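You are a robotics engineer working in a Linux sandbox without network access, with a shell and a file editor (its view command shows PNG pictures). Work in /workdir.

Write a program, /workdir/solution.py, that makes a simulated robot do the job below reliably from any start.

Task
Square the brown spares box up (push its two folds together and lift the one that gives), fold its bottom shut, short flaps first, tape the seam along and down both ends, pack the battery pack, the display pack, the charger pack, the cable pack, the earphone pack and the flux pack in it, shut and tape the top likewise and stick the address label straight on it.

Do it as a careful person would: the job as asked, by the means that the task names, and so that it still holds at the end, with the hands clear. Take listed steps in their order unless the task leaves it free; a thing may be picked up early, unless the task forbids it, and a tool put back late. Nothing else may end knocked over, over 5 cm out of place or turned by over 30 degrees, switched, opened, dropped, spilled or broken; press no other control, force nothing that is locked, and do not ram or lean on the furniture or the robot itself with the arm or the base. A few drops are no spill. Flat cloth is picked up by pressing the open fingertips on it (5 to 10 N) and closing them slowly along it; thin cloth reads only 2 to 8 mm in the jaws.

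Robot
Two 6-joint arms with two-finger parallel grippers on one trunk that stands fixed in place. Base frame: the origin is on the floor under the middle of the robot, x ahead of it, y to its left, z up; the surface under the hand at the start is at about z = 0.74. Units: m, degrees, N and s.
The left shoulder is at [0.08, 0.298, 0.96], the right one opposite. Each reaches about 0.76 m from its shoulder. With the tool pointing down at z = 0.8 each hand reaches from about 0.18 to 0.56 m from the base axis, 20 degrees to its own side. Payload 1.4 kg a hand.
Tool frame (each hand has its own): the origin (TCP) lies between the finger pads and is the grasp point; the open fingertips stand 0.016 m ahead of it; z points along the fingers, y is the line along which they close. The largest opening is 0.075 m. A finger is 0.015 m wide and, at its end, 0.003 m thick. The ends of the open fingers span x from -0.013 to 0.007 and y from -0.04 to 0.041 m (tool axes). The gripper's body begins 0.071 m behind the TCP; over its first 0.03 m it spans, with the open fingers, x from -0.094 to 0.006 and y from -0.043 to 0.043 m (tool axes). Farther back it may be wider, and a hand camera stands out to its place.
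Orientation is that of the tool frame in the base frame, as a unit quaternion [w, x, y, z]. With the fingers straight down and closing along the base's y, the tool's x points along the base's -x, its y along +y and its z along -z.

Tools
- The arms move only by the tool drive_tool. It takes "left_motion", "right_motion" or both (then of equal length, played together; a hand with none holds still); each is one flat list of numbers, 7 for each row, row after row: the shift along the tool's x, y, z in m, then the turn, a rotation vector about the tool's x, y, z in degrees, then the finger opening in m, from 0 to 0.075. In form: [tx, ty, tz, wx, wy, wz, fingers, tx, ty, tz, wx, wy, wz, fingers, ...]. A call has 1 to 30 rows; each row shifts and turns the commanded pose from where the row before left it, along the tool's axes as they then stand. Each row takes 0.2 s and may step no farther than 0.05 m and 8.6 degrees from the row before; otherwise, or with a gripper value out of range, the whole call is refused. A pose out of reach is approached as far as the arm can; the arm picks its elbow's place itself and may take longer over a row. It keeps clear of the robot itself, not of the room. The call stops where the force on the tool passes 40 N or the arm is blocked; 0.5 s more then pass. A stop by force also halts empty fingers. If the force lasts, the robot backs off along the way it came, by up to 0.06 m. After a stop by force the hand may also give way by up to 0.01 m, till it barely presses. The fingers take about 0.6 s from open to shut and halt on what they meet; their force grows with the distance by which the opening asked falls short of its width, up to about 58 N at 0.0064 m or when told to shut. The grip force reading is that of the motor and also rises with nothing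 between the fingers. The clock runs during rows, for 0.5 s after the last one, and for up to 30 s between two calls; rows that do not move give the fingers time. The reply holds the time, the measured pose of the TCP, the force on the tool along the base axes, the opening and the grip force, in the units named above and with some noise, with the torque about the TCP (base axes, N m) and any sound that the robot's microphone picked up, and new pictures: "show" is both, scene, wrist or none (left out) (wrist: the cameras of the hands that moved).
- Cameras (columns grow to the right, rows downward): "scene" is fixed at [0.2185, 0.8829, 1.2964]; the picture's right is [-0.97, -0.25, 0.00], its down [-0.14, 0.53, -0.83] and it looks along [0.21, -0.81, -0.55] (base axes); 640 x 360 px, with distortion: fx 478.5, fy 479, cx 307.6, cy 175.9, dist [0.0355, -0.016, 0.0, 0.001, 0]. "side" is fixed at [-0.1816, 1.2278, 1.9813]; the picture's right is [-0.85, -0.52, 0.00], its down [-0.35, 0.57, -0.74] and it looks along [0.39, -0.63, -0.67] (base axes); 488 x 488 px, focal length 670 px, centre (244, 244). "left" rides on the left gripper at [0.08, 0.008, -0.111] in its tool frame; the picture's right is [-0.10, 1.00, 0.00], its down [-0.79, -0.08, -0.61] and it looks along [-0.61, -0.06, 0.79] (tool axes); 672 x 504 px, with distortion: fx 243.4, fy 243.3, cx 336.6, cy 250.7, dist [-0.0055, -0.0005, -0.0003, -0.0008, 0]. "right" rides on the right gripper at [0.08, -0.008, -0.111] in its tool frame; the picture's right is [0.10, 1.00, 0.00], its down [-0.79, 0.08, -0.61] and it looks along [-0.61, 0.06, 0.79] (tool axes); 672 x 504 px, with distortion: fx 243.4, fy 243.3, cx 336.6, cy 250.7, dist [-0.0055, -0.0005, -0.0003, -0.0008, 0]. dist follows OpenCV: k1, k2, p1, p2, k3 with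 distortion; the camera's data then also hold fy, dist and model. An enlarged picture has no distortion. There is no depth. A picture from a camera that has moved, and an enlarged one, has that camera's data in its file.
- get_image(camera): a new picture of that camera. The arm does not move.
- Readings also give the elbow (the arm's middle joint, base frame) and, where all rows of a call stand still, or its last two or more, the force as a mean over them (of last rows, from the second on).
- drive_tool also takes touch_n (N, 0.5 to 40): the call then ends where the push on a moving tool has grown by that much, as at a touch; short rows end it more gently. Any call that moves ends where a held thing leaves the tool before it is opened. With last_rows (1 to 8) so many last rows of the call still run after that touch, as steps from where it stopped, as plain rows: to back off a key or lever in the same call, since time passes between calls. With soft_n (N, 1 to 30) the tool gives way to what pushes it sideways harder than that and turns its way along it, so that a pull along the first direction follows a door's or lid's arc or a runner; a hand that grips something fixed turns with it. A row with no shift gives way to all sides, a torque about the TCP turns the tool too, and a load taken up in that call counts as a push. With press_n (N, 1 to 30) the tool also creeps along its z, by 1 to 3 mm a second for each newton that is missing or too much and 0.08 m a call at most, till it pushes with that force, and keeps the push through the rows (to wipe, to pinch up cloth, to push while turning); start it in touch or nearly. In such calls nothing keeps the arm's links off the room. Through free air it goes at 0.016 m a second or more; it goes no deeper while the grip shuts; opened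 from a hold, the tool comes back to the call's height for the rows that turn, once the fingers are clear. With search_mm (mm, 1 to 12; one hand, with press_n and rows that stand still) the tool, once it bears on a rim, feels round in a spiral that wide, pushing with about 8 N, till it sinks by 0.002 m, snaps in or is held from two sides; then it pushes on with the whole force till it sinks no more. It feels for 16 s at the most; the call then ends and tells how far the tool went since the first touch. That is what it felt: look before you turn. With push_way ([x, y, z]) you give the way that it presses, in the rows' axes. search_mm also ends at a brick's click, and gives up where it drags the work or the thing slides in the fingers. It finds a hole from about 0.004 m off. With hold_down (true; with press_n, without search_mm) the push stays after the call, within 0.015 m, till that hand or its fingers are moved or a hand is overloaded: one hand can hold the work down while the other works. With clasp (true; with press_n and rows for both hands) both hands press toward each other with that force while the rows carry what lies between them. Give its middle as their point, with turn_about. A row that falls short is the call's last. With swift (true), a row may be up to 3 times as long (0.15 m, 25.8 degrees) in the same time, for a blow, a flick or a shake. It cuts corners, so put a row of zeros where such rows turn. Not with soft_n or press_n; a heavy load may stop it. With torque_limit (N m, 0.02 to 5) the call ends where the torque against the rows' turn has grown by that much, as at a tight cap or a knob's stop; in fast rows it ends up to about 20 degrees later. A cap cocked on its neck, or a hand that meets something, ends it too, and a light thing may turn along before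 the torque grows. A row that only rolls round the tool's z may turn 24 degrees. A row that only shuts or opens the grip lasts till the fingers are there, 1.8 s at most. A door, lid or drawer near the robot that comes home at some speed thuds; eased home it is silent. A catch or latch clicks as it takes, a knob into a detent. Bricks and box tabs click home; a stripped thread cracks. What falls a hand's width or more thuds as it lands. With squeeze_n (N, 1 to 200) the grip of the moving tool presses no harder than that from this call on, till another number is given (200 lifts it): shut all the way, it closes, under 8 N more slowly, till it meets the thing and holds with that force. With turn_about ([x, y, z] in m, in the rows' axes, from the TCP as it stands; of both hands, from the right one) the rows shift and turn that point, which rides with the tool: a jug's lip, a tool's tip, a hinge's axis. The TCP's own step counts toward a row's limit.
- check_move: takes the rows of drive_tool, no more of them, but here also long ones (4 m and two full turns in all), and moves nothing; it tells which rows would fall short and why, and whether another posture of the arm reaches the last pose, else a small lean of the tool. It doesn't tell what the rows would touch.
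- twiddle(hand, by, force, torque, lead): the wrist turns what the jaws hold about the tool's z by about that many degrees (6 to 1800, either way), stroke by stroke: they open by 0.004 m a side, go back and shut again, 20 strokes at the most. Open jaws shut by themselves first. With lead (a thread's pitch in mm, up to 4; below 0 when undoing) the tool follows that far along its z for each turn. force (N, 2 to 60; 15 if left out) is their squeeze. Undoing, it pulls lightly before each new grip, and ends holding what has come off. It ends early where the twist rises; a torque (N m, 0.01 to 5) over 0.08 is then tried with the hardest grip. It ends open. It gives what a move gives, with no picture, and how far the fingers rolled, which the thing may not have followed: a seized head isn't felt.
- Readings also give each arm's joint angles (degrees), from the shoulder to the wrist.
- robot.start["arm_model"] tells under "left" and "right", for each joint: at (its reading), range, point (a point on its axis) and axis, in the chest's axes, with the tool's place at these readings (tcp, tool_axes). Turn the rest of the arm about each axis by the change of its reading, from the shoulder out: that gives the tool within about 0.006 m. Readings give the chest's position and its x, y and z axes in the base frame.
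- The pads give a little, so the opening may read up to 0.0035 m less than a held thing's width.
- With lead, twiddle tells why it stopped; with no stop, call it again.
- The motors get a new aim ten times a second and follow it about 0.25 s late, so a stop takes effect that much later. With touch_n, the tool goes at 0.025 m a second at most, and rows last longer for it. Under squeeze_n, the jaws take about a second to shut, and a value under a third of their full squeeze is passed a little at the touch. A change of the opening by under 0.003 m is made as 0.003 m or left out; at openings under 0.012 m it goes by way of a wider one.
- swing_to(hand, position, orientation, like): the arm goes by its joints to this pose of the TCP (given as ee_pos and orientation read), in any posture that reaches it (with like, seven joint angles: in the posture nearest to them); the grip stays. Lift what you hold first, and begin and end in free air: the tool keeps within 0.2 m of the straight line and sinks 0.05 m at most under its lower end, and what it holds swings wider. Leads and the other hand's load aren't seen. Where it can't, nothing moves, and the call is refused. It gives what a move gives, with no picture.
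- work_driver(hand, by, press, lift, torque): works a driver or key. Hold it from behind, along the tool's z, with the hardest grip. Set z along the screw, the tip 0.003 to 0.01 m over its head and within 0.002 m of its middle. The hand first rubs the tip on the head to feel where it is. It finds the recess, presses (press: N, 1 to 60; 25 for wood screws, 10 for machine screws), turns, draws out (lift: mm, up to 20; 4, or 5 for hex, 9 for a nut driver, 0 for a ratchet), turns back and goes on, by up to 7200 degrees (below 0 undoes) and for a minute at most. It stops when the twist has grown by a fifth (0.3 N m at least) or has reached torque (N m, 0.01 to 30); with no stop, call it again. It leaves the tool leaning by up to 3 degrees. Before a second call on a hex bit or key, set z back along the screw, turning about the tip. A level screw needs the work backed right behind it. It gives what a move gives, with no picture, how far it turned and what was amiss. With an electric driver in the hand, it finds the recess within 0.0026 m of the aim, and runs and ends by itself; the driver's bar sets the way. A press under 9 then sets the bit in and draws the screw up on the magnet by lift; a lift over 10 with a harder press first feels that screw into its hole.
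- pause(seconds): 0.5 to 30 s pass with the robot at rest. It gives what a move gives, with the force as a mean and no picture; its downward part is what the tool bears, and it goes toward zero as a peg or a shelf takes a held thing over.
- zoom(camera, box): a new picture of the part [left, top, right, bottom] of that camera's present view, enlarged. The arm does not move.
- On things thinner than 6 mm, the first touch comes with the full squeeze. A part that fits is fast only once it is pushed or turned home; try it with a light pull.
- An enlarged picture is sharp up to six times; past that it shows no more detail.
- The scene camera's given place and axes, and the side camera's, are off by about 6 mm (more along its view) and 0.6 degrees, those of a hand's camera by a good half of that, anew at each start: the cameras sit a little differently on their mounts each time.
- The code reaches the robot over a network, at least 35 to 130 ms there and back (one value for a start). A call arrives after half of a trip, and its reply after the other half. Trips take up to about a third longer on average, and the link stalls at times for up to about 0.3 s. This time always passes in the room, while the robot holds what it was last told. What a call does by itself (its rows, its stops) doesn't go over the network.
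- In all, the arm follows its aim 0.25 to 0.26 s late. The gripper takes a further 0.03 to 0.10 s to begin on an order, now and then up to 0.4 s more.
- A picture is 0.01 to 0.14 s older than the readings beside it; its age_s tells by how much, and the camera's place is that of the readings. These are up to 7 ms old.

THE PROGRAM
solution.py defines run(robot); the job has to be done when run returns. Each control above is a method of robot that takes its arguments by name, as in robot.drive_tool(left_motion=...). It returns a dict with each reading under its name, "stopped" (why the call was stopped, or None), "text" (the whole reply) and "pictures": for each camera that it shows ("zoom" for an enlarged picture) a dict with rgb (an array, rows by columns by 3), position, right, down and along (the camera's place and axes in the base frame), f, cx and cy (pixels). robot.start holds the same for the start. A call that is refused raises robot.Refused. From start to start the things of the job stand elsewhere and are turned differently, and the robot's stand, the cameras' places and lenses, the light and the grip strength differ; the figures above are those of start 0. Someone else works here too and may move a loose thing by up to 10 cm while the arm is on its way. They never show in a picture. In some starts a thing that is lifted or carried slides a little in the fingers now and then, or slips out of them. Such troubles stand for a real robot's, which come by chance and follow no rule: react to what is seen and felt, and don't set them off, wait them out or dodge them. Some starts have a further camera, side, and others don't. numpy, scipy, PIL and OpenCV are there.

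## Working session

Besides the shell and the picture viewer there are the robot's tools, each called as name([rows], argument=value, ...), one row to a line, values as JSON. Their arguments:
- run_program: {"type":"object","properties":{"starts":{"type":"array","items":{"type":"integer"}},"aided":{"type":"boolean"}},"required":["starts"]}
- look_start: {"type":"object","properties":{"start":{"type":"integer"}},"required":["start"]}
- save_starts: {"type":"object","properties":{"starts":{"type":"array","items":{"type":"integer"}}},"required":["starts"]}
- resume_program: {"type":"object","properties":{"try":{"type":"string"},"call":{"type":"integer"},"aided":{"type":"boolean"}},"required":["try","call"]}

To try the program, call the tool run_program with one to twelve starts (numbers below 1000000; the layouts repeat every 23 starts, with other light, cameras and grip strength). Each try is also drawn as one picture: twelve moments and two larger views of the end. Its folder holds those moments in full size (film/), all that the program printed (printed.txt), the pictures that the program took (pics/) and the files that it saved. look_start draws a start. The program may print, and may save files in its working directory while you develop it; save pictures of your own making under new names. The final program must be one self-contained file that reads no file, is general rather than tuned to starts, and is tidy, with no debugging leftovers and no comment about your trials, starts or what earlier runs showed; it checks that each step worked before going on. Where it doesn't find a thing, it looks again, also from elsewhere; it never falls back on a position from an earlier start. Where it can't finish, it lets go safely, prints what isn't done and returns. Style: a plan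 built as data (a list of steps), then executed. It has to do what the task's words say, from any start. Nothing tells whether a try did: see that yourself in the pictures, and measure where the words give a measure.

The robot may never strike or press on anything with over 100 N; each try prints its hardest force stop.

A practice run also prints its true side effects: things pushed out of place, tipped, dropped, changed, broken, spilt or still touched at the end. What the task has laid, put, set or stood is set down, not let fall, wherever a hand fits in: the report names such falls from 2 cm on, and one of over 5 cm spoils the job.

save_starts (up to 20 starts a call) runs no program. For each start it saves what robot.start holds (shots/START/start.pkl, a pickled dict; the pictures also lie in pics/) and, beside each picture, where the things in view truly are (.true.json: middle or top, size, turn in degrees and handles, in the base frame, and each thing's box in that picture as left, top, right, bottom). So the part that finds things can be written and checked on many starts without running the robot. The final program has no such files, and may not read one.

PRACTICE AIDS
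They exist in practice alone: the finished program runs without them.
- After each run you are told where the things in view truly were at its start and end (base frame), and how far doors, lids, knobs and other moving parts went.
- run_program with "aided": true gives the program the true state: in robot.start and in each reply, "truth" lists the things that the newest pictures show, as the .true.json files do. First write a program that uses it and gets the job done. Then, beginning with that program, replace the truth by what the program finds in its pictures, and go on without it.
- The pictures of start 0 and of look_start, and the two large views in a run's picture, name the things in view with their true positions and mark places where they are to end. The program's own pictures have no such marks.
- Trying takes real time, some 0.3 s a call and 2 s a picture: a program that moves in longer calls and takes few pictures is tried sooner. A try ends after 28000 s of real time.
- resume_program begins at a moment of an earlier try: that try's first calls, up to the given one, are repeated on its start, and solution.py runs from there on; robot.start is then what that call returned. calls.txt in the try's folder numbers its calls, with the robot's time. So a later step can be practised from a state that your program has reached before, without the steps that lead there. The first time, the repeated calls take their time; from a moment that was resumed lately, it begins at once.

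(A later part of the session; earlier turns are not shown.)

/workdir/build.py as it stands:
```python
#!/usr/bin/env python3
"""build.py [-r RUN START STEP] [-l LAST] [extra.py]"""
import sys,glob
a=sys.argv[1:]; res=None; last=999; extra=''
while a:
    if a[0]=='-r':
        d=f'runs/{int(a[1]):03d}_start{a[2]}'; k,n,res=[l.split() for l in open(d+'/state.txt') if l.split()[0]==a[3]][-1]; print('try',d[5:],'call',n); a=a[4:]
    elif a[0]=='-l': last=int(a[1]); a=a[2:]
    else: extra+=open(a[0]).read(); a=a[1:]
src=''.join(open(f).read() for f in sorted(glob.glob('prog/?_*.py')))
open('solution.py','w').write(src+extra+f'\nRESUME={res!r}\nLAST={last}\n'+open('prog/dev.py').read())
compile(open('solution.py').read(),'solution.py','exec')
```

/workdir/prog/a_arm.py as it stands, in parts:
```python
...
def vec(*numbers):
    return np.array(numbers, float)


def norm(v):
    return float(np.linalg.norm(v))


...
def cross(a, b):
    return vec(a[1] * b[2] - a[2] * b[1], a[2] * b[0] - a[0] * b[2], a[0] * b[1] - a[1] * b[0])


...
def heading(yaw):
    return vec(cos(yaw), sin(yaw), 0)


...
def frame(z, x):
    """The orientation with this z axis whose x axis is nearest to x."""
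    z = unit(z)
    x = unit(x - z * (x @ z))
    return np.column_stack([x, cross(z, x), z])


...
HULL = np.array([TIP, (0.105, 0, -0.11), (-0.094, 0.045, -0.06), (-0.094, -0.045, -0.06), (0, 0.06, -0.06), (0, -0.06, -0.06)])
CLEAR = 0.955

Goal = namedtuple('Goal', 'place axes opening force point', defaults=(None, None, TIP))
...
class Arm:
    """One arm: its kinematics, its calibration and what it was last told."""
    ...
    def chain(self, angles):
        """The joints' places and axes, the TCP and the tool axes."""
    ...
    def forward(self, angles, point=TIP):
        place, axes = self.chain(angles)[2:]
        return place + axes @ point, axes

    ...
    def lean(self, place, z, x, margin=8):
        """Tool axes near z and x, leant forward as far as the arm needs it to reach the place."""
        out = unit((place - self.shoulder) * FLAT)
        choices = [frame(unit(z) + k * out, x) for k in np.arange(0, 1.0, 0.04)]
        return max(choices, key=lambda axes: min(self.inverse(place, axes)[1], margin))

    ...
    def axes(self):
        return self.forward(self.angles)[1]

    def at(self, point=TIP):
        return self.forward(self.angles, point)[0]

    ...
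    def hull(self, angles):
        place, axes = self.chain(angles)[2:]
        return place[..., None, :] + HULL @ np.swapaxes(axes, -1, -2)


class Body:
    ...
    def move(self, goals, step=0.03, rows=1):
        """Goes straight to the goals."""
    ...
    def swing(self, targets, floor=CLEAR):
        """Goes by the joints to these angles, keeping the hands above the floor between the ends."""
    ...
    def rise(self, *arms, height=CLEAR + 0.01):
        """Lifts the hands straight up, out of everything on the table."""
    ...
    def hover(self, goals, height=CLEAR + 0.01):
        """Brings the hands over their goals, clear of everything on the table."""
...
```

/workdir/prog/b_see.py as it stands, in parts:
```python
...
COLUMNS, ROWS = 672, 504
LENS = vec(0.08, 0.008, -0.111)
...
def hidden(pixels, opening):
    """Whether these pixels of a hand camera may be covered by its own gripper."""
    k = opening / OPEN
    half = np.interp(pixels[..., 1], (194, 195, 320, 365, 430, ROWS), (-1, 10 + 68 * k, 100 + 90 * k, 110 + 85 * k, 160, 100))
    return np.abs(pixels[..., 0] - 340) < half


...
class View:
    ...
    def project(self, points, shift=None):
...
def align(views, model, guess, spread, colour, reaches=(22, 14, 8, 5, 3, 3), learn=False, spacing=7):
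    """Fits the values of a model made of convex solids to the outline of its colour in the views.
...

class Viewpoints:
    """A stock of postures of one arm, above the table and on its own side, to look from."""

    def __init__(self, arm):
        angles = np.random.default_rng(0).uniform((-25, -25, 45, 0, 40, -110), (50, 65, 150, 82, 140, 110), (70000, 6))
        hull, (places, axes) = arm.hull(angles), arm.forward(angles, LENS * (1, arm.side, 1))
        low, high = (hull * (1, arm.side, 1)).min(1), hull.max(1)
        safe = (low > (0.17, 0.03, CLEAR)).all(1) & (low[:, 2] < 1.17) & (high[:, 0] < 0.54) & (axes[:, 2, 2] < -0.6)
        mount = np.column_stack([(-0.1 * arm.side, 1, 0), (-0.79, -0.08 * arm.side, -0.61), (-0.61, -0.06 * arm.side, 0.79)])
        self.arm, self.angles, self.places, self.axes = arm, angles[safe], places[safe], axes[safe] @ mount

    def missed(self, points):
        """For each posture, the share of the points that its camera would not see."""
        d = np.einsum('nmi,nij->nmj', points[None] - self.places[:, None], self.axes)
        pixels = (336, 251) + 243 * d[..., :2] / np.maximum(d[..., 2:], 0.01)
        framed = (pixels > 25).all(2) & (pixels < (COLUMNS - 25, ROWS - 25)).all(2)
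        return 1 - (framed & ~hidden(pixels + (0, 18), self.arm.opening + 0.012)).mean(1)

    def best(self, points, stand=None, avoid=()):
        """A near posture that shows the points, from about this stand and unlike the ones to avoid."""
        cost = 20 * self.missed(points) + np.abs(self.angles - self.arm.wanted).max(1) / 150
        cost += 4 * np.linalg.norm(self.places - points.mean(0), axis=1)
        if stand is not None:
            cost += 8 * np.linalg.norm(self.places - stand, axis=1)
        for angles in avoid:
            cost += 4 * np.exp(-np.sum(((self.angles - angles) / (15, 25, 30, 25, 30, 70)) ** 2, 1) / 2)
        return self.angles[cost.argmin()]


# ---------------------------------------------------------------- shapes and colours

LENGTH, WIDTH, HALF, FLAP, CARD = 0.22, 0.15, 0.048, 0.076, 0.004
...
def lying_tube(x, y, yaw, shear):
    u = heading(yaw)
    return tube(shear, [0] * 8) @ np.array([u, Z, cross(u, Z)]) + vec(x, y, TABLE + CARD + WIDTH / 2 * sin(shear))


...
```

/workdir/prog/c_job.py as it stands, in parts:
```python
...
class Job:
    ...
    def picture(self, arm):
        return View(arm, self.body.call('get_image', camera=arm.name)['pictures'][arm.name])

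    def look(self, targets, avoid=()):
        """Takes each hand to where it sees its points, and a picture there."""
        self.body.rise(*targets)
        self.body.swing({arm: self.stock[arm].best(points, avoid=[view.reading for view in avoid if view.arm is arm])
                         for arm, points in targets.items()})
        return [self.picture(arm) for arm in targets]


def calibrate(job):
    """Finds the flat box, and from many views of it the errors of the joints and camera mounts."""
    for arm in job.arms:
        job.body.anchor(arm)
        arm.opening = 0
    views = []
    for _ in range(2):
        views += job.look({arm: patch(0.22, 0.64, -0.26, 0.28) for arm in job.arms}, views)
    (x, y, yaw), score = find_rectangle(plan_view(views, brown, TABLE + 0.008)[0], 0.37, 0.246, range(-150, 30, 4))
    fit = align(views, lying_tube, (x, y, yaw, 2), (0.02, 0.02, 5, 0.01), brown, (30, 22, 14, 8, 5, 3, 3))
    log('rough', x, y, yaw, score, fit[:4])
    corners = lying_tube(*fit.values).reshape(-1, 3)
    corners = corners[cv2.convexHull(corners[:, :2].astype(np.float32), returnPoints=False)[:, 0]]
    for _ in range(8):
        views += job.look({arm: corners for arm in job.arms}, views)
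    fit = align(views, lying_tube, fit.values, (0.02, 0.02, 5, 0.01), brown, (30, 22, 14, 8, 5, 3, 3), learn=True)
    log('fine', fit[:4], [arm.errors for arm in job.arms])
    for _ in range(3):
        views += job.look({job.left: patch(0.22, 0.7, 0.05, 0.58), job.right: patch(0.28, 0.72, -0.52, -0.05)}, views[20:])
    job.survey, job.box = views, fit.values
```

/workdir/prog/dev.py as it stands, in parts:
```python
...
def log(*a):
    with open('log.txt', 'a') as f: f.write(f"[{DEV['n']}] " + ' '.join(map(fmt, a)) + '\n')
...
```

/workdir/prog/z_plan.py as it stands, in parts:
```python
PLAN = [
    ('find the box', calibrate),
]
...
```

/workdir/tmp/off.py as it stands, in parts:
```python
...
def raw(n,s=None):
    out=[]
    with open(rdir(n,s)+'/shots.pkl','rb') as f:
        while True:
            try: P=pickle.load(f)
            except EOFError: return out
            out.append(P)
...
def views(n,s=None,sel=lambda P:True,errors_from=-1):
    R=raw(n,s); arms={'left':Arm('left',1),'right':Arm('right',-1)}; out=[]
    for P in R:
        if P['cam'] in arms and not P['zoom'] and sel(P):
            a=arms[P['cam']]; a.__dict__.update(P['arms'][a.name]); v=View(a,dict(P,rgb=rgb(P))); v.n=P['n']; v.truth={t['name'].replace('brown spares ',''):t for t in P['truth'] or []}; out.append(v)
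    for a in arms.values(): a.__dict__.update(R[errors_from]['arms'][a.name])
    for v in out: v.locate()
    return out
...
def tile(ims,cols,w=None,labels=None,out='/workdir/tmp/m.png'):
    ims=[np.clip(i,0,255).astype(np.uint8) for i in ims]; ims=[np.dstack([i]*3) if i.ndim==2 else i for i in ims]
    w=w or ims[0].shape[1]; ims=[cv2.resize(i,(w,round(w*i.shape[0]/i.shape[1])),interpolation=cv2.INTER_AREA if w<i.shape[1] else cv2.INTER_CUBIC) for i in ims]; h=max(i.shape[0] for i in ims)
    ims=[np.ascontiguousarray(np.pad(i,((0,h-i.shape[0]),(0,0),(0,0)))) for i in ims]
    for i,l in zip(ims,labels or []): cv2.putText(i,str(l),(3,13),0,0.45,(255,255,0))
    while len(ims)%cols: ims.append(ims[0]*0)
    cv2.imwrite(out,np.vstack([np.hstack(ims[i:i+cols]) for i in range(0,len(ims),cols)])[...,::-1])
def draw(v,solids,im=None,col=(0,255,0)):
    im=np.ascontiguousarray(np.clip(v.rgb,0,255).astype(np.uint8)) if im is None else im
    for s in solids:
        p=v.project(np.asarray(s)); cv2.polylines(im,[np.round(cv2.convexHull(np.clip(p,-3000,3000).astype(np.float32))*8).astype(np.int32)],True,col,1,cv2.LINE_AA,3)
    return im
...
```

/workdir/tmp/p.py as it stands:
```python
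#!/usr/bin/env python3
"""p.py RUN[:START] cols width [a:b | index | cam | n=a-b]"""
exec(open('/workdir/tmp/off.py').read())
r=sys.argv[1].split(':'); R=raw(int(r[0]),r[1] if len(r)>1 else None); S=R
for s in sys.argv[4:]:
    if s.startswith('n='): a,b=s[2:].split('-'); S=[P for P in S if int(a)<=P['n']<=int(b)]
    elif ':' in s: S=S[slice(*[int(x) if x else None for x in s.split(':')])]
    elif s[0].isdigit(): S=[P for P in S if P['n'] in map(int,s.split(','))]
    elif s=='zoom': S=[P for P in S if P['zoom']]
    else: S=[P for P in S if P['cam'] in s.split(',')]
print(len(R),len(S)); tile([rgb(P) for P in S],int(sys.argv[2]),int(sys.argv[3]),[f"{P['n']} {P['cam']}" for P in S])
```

View /workdir/tmp/m.png

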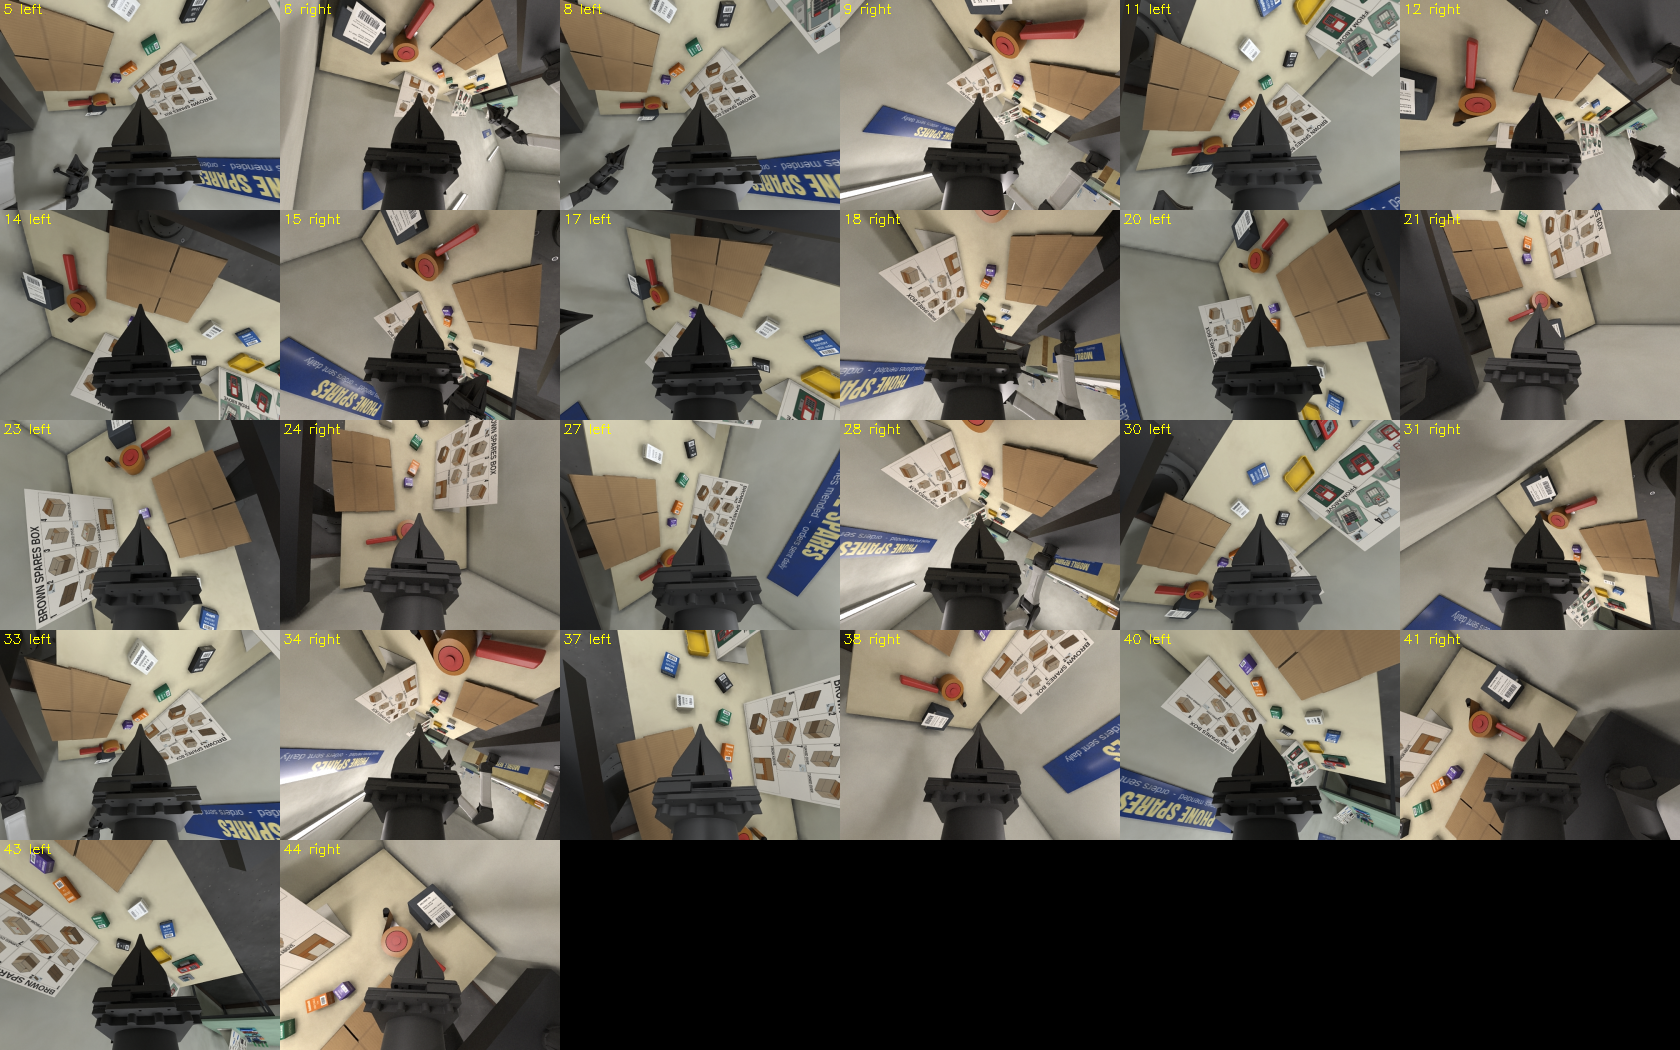

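```bash
cd /workdir && cat > tmp/t.py <<'E'
exec(open('/workdir/tmp/off.py').read())
for s,ns in ((7,(15,18,21)),(20,(19,22,23,24,25))):
    for P in raw(58,s):
        if P['cam']=='right' and min(ns)-1<=P['n']<=max(ns):
            a=Arm('right',-1); a.__dict__.update(P['arms']['right']); pts=a.chain(a.reading)[0]
            print(s,P['n'],a.reading.round(),'want',a.wanted.round(),'elbow',pts[2].round(3),'wrist',pts[3].round(3),'tip',a.at().round(3))
E
python3 tmp/t.py; grep -n "" runs/058_start20/calls.txt | sed -n 18,24p | cut -c1-200; ls runs/058_start20 runs/058_start20/film; cp start0/pics/000_side.png tmp/m.png
```

```text
7 15 [15. 13. 78. 69. 48. 54.] want [15. 14. 78. 69. 47. 54.] elbow [ 0.138 -0.28   1.217] wrist [ 0.377 -0.217  1.269] tip [ 0.374 -0.064  1.087]
7 18 [-22.  24.  68.  79.  47. 101.] want [-24.  24.  68.  77.  47. 102.] elbow [ 0.176 -0.348  1.202] wrist [ 0.404 -0.442  1.257] tip [ 0.499 -0.313  1.083]
20 19 [ -7.  -5. 128.  79.  43.  63.] want [ -7.  -4. 128.  79.  43.  64.] elbow [ 0.059 -0.3    1.223] wrist [ 0.294 -0.328  1.137] tip [ 0.229 -0.159  0.989]
20 22 [-22.  23.  72.  78.  47.  99.] want [-22.  23.  72.  78.  47.  99.] elbow [ 0.173 -0.345  1.204] wrist [ 0.403 -0.437  1.246] tip [ 0.491 -0.304  1.072]
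18:18 33.1 s get_image
19:19 33.2 s get_image
20:20 36.5 s drive_tool
21:21 36.5 s get_image
22:22 36.7 s get_image
23:23 43.5 s drive_tool
24:24 44.8 s drive_tool
runs/058_start20:
calls.txt
film
film.png
log.txt
pics
printed.txt
shots.pkl
solution.py
state.txt

runs/058_start20/film:
00_0s.png
01_9s.png
02_17s.png
03_17s.png
04_24s.png
05_33s.png
06_43s.png
07_52s.png
08_63s.png
09_63s.png
10_70s.png
11_73s.png
```

View /workdir/runs/058_start20/film.png

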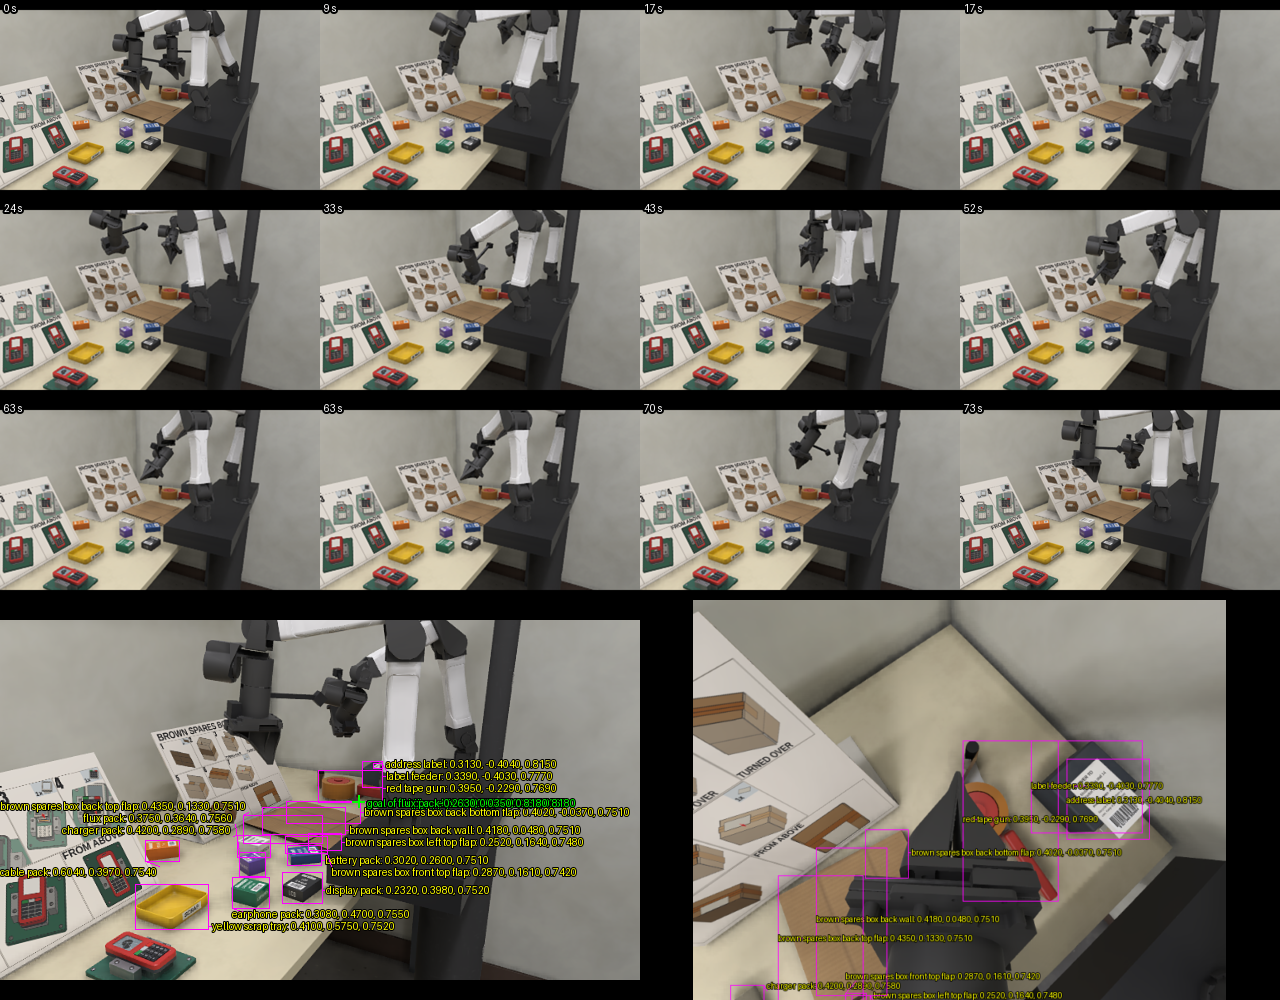

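```bash
cd /workdir && python3 - <<'E'
import re
p='prog/b_see.py'; s=open(p).read()
a=s.index('class Viewpoints'); b=s.index('# ---------------------------------------------------------------- shapes')
s=s[:a]+'''class Viewpoints:
    """A stock of postures of one arm, above the table and on its own side, to look from."""

    def __init__(self, arm):
        angles = np.random.default_rng(0).uniform((-25, -25, 45, -10, 40, -110), (60, 80, 150, 82, 140, 110), (120000, 6))
        hull, (places, axes) = arm.hull(angles), arm.forward(angles, LENS * (1, arm.side, 1))
        low, high, wrist = (hull * (1, arm.side, 1)).min(1), hull.max(1), arm.chain(angles)[0][3]
        safe = (low > (0.17, 0.03, LOW_CLEAR)).all(1) & (low[:, 2] < 1.17) & (high[:, 0] < 0.54) & (axes[:, 2, 2] < -0.6)
        safe &= (hull[..., 1].min(1) > -0.37) & (wrist[:, 1] > -0.31) & (wrist[:, 1] * arm.side > 0.07)
        mount = np.column_stack([(-0.1 * arm.side, 1, 0), (-0.79, -0.08 * arm.side, -0.61), (-0.61, -0.06 * arm.side, 0.79)])
        self.arm, self.angles, self.places, self.axes, self.low = arm, angles[safe], places[safe], axes[safe] @ mount, low[safe, 2]

    def missed(self, points):
        """For each posture, the share of the points that its camera would not see."""
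        d = (points[None] - self.places[:, None]) @ self.axes
        pixels = (336, 251) + 243 * d[..., :2] / np.maximum(d[..., 2:], 0.01)
        framed = (pixels > 25).all(2) & (pixels < (COLUMNS - 25, ROWS - 25)).all(2)
        return 1 - (framed & ~hidden(pixels + (0, 18), self.arm.opening + 0.012)).mean(1)

    def best(self, points, floor, stand=None, avoid=()):
        """A near posture that shows the points, from about this stand and unlike the ones to avoid."""
        cost = 20 * self.missed(points) + np.abs(self.angles - self.arm.wanted).max(1) / 150 + 100 * (self.low < floor)
        cost += 4 * np.linalg.norm(self.places - points.mean(0), axis=1)
        if stand is not None:
            cost += 8 * np.linalg.norm(self.places - stand, axis=1)
        for angles in avoid:
            cost += 4 * np.exp(-np.sum(((self.angles - angles) / (15, 25, 30, 25, 30, 70)) ** 2, 1) / 2)
        return self.angles[cost.argmin()]


'''+s[b:]
open(p,'w').write(s)
p='prog/a_arm.py'; s=open(p).read()
s=s.replace('CLEAR = 0.955','CLEAR, LOW_CLEAR = 0.955, 0.855')
open(p,'w').write(s)
p='prog/c_job.py'; s=open(p).read()
s=s.replace('''    def look(self, targets, avoid=()):''','''    def look(self, targets, avoid=(), floor=CLEAR):''')
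s=s.replace('''        self.body.rise(*targets)
        self.body.swing({arm: self.stock[arm].best(points, avoid=[view.reading for view in avoid if view.arm is arm])
                         for arm, points in targets.items()})''','''        self.body.rise(*targets, height=floor + 0.01)
        self.body.swing({arm: self.stock[arm].best(points, floor, avoid=[view.reading for view in avoid if view.arm is arm])
                         for arm, points in targets.items()}, floor)''')
s=s.replace('''    for _ in range(8):
        views += job.look({arm: corners for arm in job.arms}, views)
''','''    for k in range(10):
        ends = {arm: corners[corners[:, 1] * arm.side > fit.values[1] * arm.side] for arm in job.arms}
        views += job.look({arm: corners if k < 5 else ends[arm] for arm in job.arms}, views, LOW_CLEAR)
''').replace('views[20:])','views[24:], LOW_CLEAR)')
open(p,'w').write(s)
E
cat > tmp/x1.py <<'E'
def touches(job):
    b=job.body; x,y,yaw,_=job.box; c=vec(x,y,0); u=heading(yaw); v=cross(Z,u)
    for arm in job.arms:
        s=arm.side
        for du,dv,z,xx in ((0.11,0.06,-Z+0.2*X,-X),(0.08,-0.01,-Z+0.3*X-0.5*s*Y,-X+0.5*s*Y),(0.1,0.03,-Z+0.3*X,s*Y)):
            p=c-s*du*u+dv*v+0.752*Z; p[0]=np.clip(p[0],0.3,0.5); A=arm.lean(p,z,xx)
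            b.hover({arm:Goal(p,A,0)},LOW_CLEAR+0.02); b.move({arm:Goal(p+0.015*Z,A)}); b.move({arm:Goal(p-0.008*Z,A,None,-2*Z)},0.004)
            log('touch',arm.name,((arm.at()-p)*1000).round(1)); job.picture(arm)
        b.hover({arm:Goal(vec(0.3,0.25*s,0.95),frame(-Z+0.3*X,-X))})
PLAN.append(('touch',touches))
E
./build.py tmp/x1.py
```

```text
(no output)
```

run_program(starts=[20,3], aided=true)

```text
start 20: the program ran to its end; ended at 146 s after 83 calls; force stops 0; side effects: none; picture: runs/059_start20/film.png
truly, at the start (base frame, m): battery pack middle [0.302, 0.26, 0.751], turned -49.0 degrees; brown spares box inside top [0.263, 0.035, 0.818], turned -11.0 degrees; display pack middle [0.232, 0.398, 0.752], turned 173.0 degrees; charger pack middle [0.42, 0.289, 0.758], turned -93.0 degrees; cable pack middle [0.604, 0.397, 0.754], turned -44.0 degrees; earphone pack middle [0.308, 0.47, 0.755], turned -89.0 degrees; flux pack middle [0.375, 0.364, 0.756], turned 156.0 degrees; address label middle [0.313, -0.404, 0.815], turned -88.0 degrees; brown spares box left bottom flap middle [0.221, 0.002, 0.748], turned to 0.0 degrees (shut 90.0, open 0.0); brown spares box front bottom flap middle [0.255, -0.009, 0.742], turned to 0.0 degrees (shut 90.0, open 0.0); brown spares box left wall middle [0.237, 0.083, 0.748], turned to 2.0 degrees (shut 90.0, open 0.0); brown spares box back bottom flap middle [0.402, -0.037, 0.751], turned to 0.0 degrees (shut 90.0, open 0.0); brown spares box back wall middle [0.418, 0.048, 0.751], turned to 178.0 degrees (shut 90.0, open 0.0); brown spares box left top flap middle [0.252, 0.164, 0.748], turned to 0.0 degrees (shut 90.0, open 0.0); brown spares box front top flap middle [0.287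, 0.161, 0.742], turned to 0.0 degrees (shut 90.0, open 0.0); brown spares box back top flap middle [0.435, 0.133, 0.751], turned to 0.0 degrees (shut 90.0, open 0.0)
truly, at the end (base frame, m): brown spares box middle [0.271, 0.077, 0.742], turned -11.0 degrees; battery pack middle [0.302, 0.26, 0.751], turned -49.0 degrees; brown spares box inside top [0.263, 0.035, 0.818], turned -11.0 degrees; display pack middle [0.232, 0.398, 0.752], turned 173.0 degrees; charger pack middle [0.42, 0.289, 0.758], turned -93.0 degrees; cable pack middle [0.604, 0.397, 0.754], turned -44.0 degrees; earphone pack middle [0.308, 0.47, 0.755], turned -89.0 degrees; flux pack middle [0.375, 0.364, 0.756], turned 156.0 degrees; address label middle [0.313, -0.404, 0.815], turned -88.0 degrees; red tape gun middle [0.395, -0.229, 0.769], turned -6.0 degrees; brown spares box left top flap middle [0.253, 0.164, 0.748], turned to 0.3 degrees (shut 90.0, open 0.0); brown spares box front top flap middle [0.288, 0.161, 0.742], turned to -0.0 degrees (shut 90.0, open 0.0); label feeder middle [0.339, -0.403, 0.777], turned -88.0 degrees; brown spares box left wall middle [0.237, 0.084, 0.748], turned to 2.0 degrees (shut 90.0, open 0.0); brown spares box back top flap middle [0.435, 0.132, 0.751], turned to 0.3 degrees (shut 90.0, open 0.0); brown spares box back bottom flap middle [0.401, -0.037, 0.751], turned to 0.0 degrees (shut 90.0, open 0.0)
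truly, parts that move: brown spares box left bottom flap turns from 90 (shut) to 0 (open) degrees: 0 at the start, 0 to 0 on the way, 0 at the end; brown spares box front bottom flap turns from 90 (shut) to 0 (open) degrees: 0 at the start, 0 to 0 on the way, 0 at the end; brown spares box left wall turns from 90 (shut) to 0 (open) degrees: 2 at the start, 2 to 2 on the way, 2 at the end; brown spares box back bottom flap turns from 90 (shut) to 0 (open) degrees: 0 at the start, 0 to 0 on the way, 0 at the end; brown spares box back wall turns from 90 (shut) to 0 (open) degrees: 178 at the start, 178 to 178 on the way, 178 at the end; brown spares box left top flap turns from 90 (shut) to 0 (open) degrees: 0 at the start, 0 to 0.4 on the way, 0.3 at the end; brown spares box front top flap turns from 90 (shut) to 0 (open) degrees: 0 at the start, 0 to 0 on the way, -0 at the end; brown spares box back top flap turns from 90 (shut) to 0 (open) degrees: 0 at the start, 0 to 0.3 on the way, 0.3 at the end

start 3: the program ran to its end; ended at 148 s after 83 calls; force stops 0; side effects: none; picture: runs/059_start3/film.png
truly, at the start (base frame, m): brown spares box middle [0.339, 0.038, 0.742], turned -88.0 degrees; battery pack middle [0.455, 0.322, 0.751], turned -152.0 degrees; brown spares box inside top [0.297, 0.037, 0.818], turned -88.0 degrees; display pack middle [0.283, 0.263, 0.752], turned -77.0 degrees; charger pack middle [0.233, 0.391, 0.758], turned 167.0 degrees; cable pack middle [0.542, 0.142, 0.754], turned -8.0 degrees; earphone pack middle [0.355, 0.357, 0.755], turned -95.0 degrees; flux pack middle [0.587, 0.302, 0.756], turned 104.0 degrees; address label middle [0.495, -0.447, 0.815], turned -90.0 degrees; brown spares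 box front bottom flap middle [0.253, 0.036, 0.742], turned to 0.0 degrees (shut 90.0, open 0.0); brown spares box left bottom flap middle [0.255, 0.071, 0.748], turned to 0.0 degrees (shut 90.0, open 0.0); brown spares box left wall middle [0.338, 0.073, 0.748], turned to 2.0 degrees (shut 90.0, open 0.0); brown spares box back bottom flap middle [0.257, -0.114, 0.751], turned to 0.0 degrees (shut 90.0, open 0.0); brown spares box back wall middle [0.344, -0.112, 0.751], turned to 178.0 degrees (shut 90.0, open 0.0); brown spares box left top flap middle [0.42, 0.076, 0.748], turned to 0.0 degrees (shut 90.0, open 0.0); brown spares box front top flap middle [0.425, 0.041, 0.742], turned to 0.0 degrees (shut 90.0, open 0.0)
truly, at the end (base frame, m): brown spares box middle [0.341, 0.038, 0.742], turned -89.0 degrees; battery pack middle [0.455, 0.322, 0.751], turned -152.0 degrees; brown spares box inside top [0.298, 0.038, 0.819], turned -89.0 degrees; display pack middle [0.283, 0.263, 0.752], turned -77.0 degrees; charger pack middle [0.233, 0.391, 0.758], turned 167.0 degrees; cable pack middle [0.542, 0.142, 0.754], turned -8.0 degrees; earphone pack middle [0.355, 0.357, 0.755], turned -95.0 degrees; flux pack middle [0.587, 0.302, 0.756], turned 104.0 degrees; address label middle [0.495, -0.447, 0.815], turned -90.0 degrees; red tape gun middle [0.383, -0.299, 0.769], turned 2.0 degrees; brown spares box right bottom flap middle [0.261, -0.148, 0.744], turned to 0.0 degrees (shut 90.0, open 0.0); brown spares box right wall middle [0.343, -0.147, 0.744], turned to 2.0 degrees (shut 90.0, open 0.0); brown spares box back bottom flap middle [0.256, -0.113, 0.751], turned to 0.0 degrees (shut 90.0, open 0.0); brown spares box back wall middle [0.343, -0.112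, 0.751], turned to 178.0 degrees (shut 90.0, open 0.0); brown spares box left bottom flap middle [0.258, 0.072, 0.748], turned to 0.0 degrees (shut 90.0, open 0.0); brown spares box left wall middle [0.34, 0.073, 0.748], turned to 2.0 degrees (shut 90.0, open 0.0)
truly, parts that move: brown spares box front bottom flap turns from 90 (shut) to 0 (open) degrees: 0 at the start, 0 to 0 on the way, 0 at the end; brown spares box left bottom flap turns from 90 (shut) to 0 (open) degrees: 0 at the start, 0 to 0 on the way, 0 at the end; brown spares box left wall turns from 90 (shut) to 0 (open) degrees: 2 at the start, 2 to 2 on the way, 2 at the end; brown spares box back bottom flap turns from 90 (shut) to 0 (open) degrees: 0 at the start, 0 to 0 on the way, 0 at the end; brown spares box back wall turns from 90 (shut) to 0 (open) degrees: 178 at the start, 178 to 178 on the way, 178 at the end; brown spares box left top flap turns from 90 (shut) to 0 (open) degrees: 0 at the start, 0 to 0.3 on the way, 0.3 at the end; brown spares box front top flap turns from 90 (shut) to 0 (open) degrees: 0 at the start, 0 to 0 on the way, -0 at the end; brown spares box back top flap turns from 90 (shut) to 0 (open) degrees: 0 at the start, 0 to 0 on the way, 0 at the end
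```

```bash
cd /workdir && for s in 20 3; do cat runs/059_start$s/log.txt | cut -c1-400; done; tmp/p.py 59:3 8 230
```

```text
[0] ==== 0 find the box  clock 0
[10] rough 0.364 0.056 -6 0.7395 ([0.3492 0.06275 -11.46 2] [0.007285 0.00462 1.089 0.009999] 0.8615 336)
[41] fine ([0.3492 0.0529 -12.82 2] [0.001117 0.001556 0.2149 0.009987] 0.8701 2431) ([1.457 -0.0325 0.3364 -3.701 -0.8155 0.1077 -0.00924 -0.3086 -0.1086 -0.0008348 0.002709 -0.000801] [-2.287 -0.181 0.3978 2.317 0.01319 0.3518 -0.001192 0.0321 -0.02105 -0.0005546 0.0007133 -0.003434])
[51] done T: c= front=[0.271, 0.076, 0.742] yaw=-11.0 tilt=0 th=[2.0]  cpu 3.226
[51] ==== 1 touch  clock 82.8
[54] touch left [-4.9 5.2 -3]
[59] touch left [-20.8 3.7 8.1]
[64] touch left [-4 5.1 -2.9]
[70] touch right [-1.1 -1.9 2.5]
[75] touch right [-4.8 -2 3.6]
[80] touch right [-2.7 -0.1 2.4]
[83] done T: c= front=[0.271, 0.077, 0.742] yaw=-11.0 tilt=0 th=[2.0]  cpu 0.5079
[0] ==== 0 find the box  clock 0
[10] rough 0.332 -0.06 -86 0.7715 ([0.3505 -0.03408 -86.55 2] [0.005035 0.004471 0.7381 0.01] 0.9003 343)
[41] fine ([0.3486 -0.02484 -86.49 1.999] [0.001249 0.001551 0.2275 0.009993] 0.8025 1946) ([-2.186 -0.4358 1.209 -0.6906 -0.2138 1.495 0.02936 -0.1534 -0.07999 -0.003451 0.001168 0.00227] [0.4654 -0.142 -0.1847 -3.298 -2.341 4.378 -0.2285 -0.6564 0.0772 -0.00377 0.0002445 -3.691e-05])
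[51] done T: c= front=[0.339, 0.038, 0.742] yaw=-88.0 tilt=0 th=[2.0]  cpu 3.779
[51] ==== 1 touch  clock 86.2
[54] touch left [-4.3 3.9 -2.8]
[59] touch left [-6.6 5.6 -0.2]
[64] touch left [-4.9 5.2 -2.7]
[70] touch right [-2.8 -1.4 -1.6]
[75] touch right [-6.5 -3.4 0]
[80] touch right [-5.1 -3.7 -2.3]
[83] done T: c= front=[0.341, 0.038, 0.742] yaw=-89.0 tilt=0 th=[2.0]  cpu 0.5002
36 36
```

View /workdir/tmp/m.png

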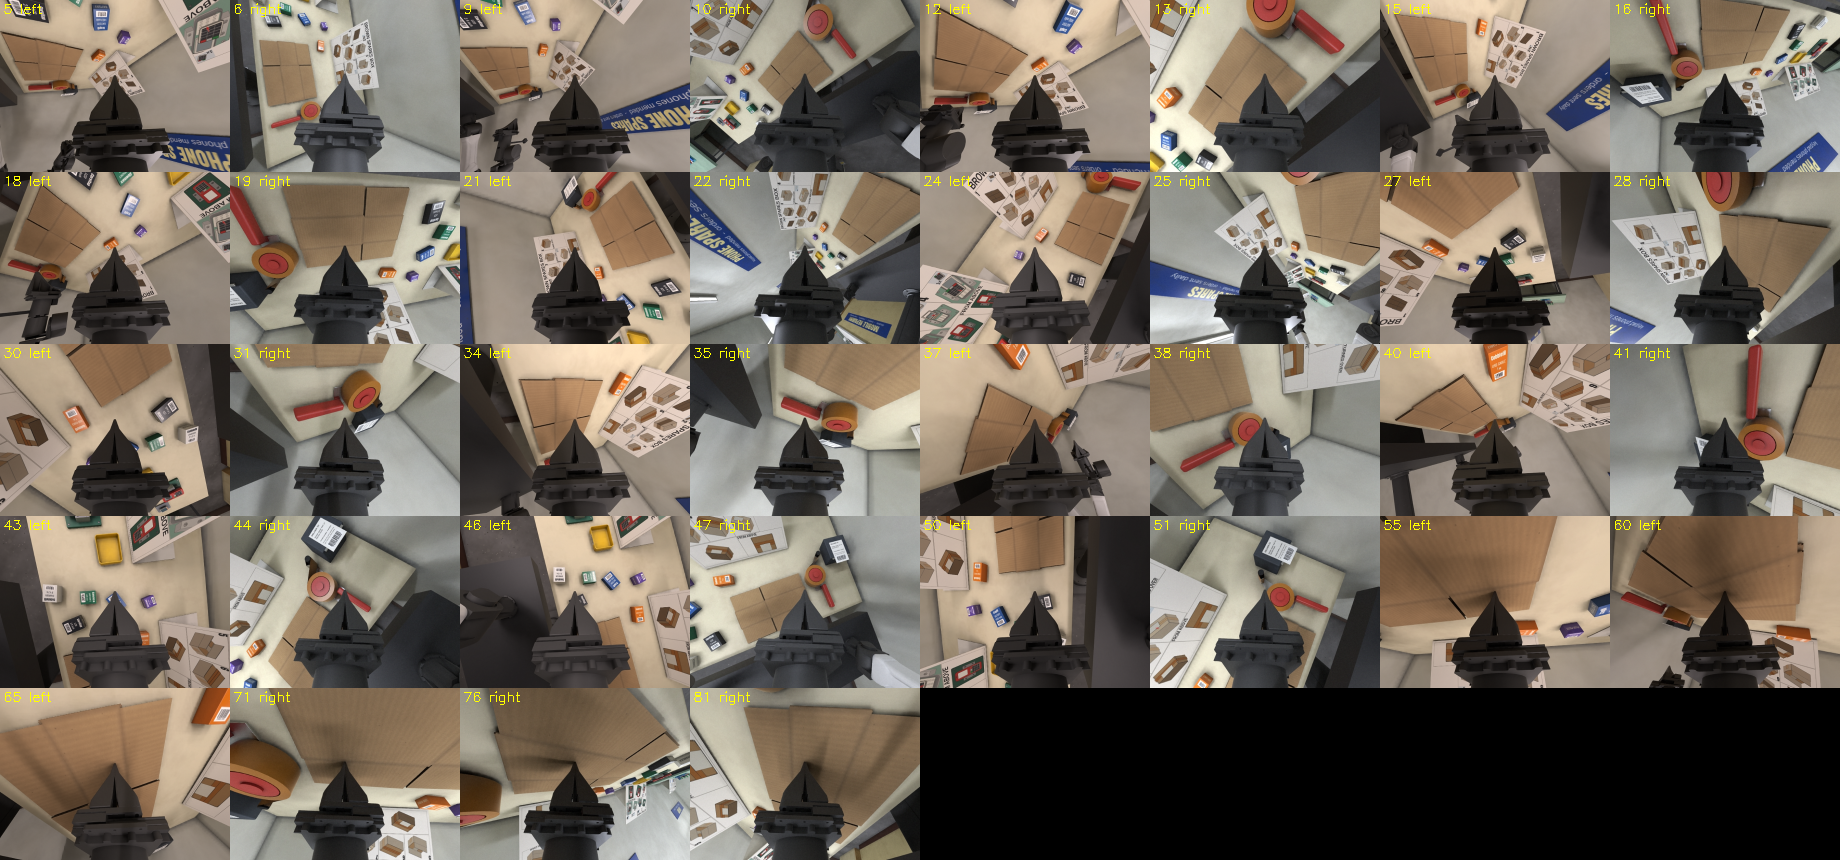

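```bash
cd /workdir && cat > tmp/t.py <<'E'
exec(open('/workdir/tmp/off.py').read())
ims=[]
for s,box in ((20,(0.3492,0.0529,-12.82,2)),(3,(0.3486,-0.02484,-86.49,2))):
    V=views(59,s)
    for v in V[30:]:
        f=align([v],lying_tube,box,(0.02,0.02,5,0.01),brown,(14,8,5,3,3))
        tip=v.arm.forward(v.reading+v.arm.errors[:6])[0]
        im=draw(v,lying_tube(*box)); p=v.project(tip); cv2.circle(im,tuple(np.round(p).astype(int)),2,(255,0,0),-1)
        print(s,v.n,((f.values-box)*(1000,1000,1,1)).round(1),round(f.share,2),p.round(1))
        ims.append(im[:300])
tile(ims,3,600)
E
python3 tmp/t.py
```

```text
20 55 [ 1.6  0.2 -0.1 -0. ] 0.98 [332.5 225.6]
20 60 [-1.5  1.8  0.   0. ] 0.95 [332.  225.6]
20 65 [ 0.5  2.   0.1 -0. ] 0.93 [332.6 226.1]
20 71 [-7.   6.7 -2.2 -0. ] 0.95 [332.5 224.4]
20 76 [-9.1  6.5 -2.4 -0. ] 0.69 [332.6 225.3]
20 81 [ 1.3 11.3  0.3 -0. ] 0.62 [333.2 225.7]
3 55 [ 0.3  2.5 -0.2  0. ] 0.99 [334.6 224.8]
3 60 [-1.9 -0.1 -0.7  0. ] 0.57 [335.2 225.3]
3 65 [-0.3  0.8 -0.   0. ] 0.76 [334.8 225.3]
3 71 [ 4.8  2.2  0.5 -0. ] 0.57 [334.3 221. ]
3 76 [ 2.5  3.5 -0.7 -0. ] 0.36 [334.3 221.3]
3 81 [ 0.1  2.  -0.9 -0. ] 0.48 [334.8 220.9]
```

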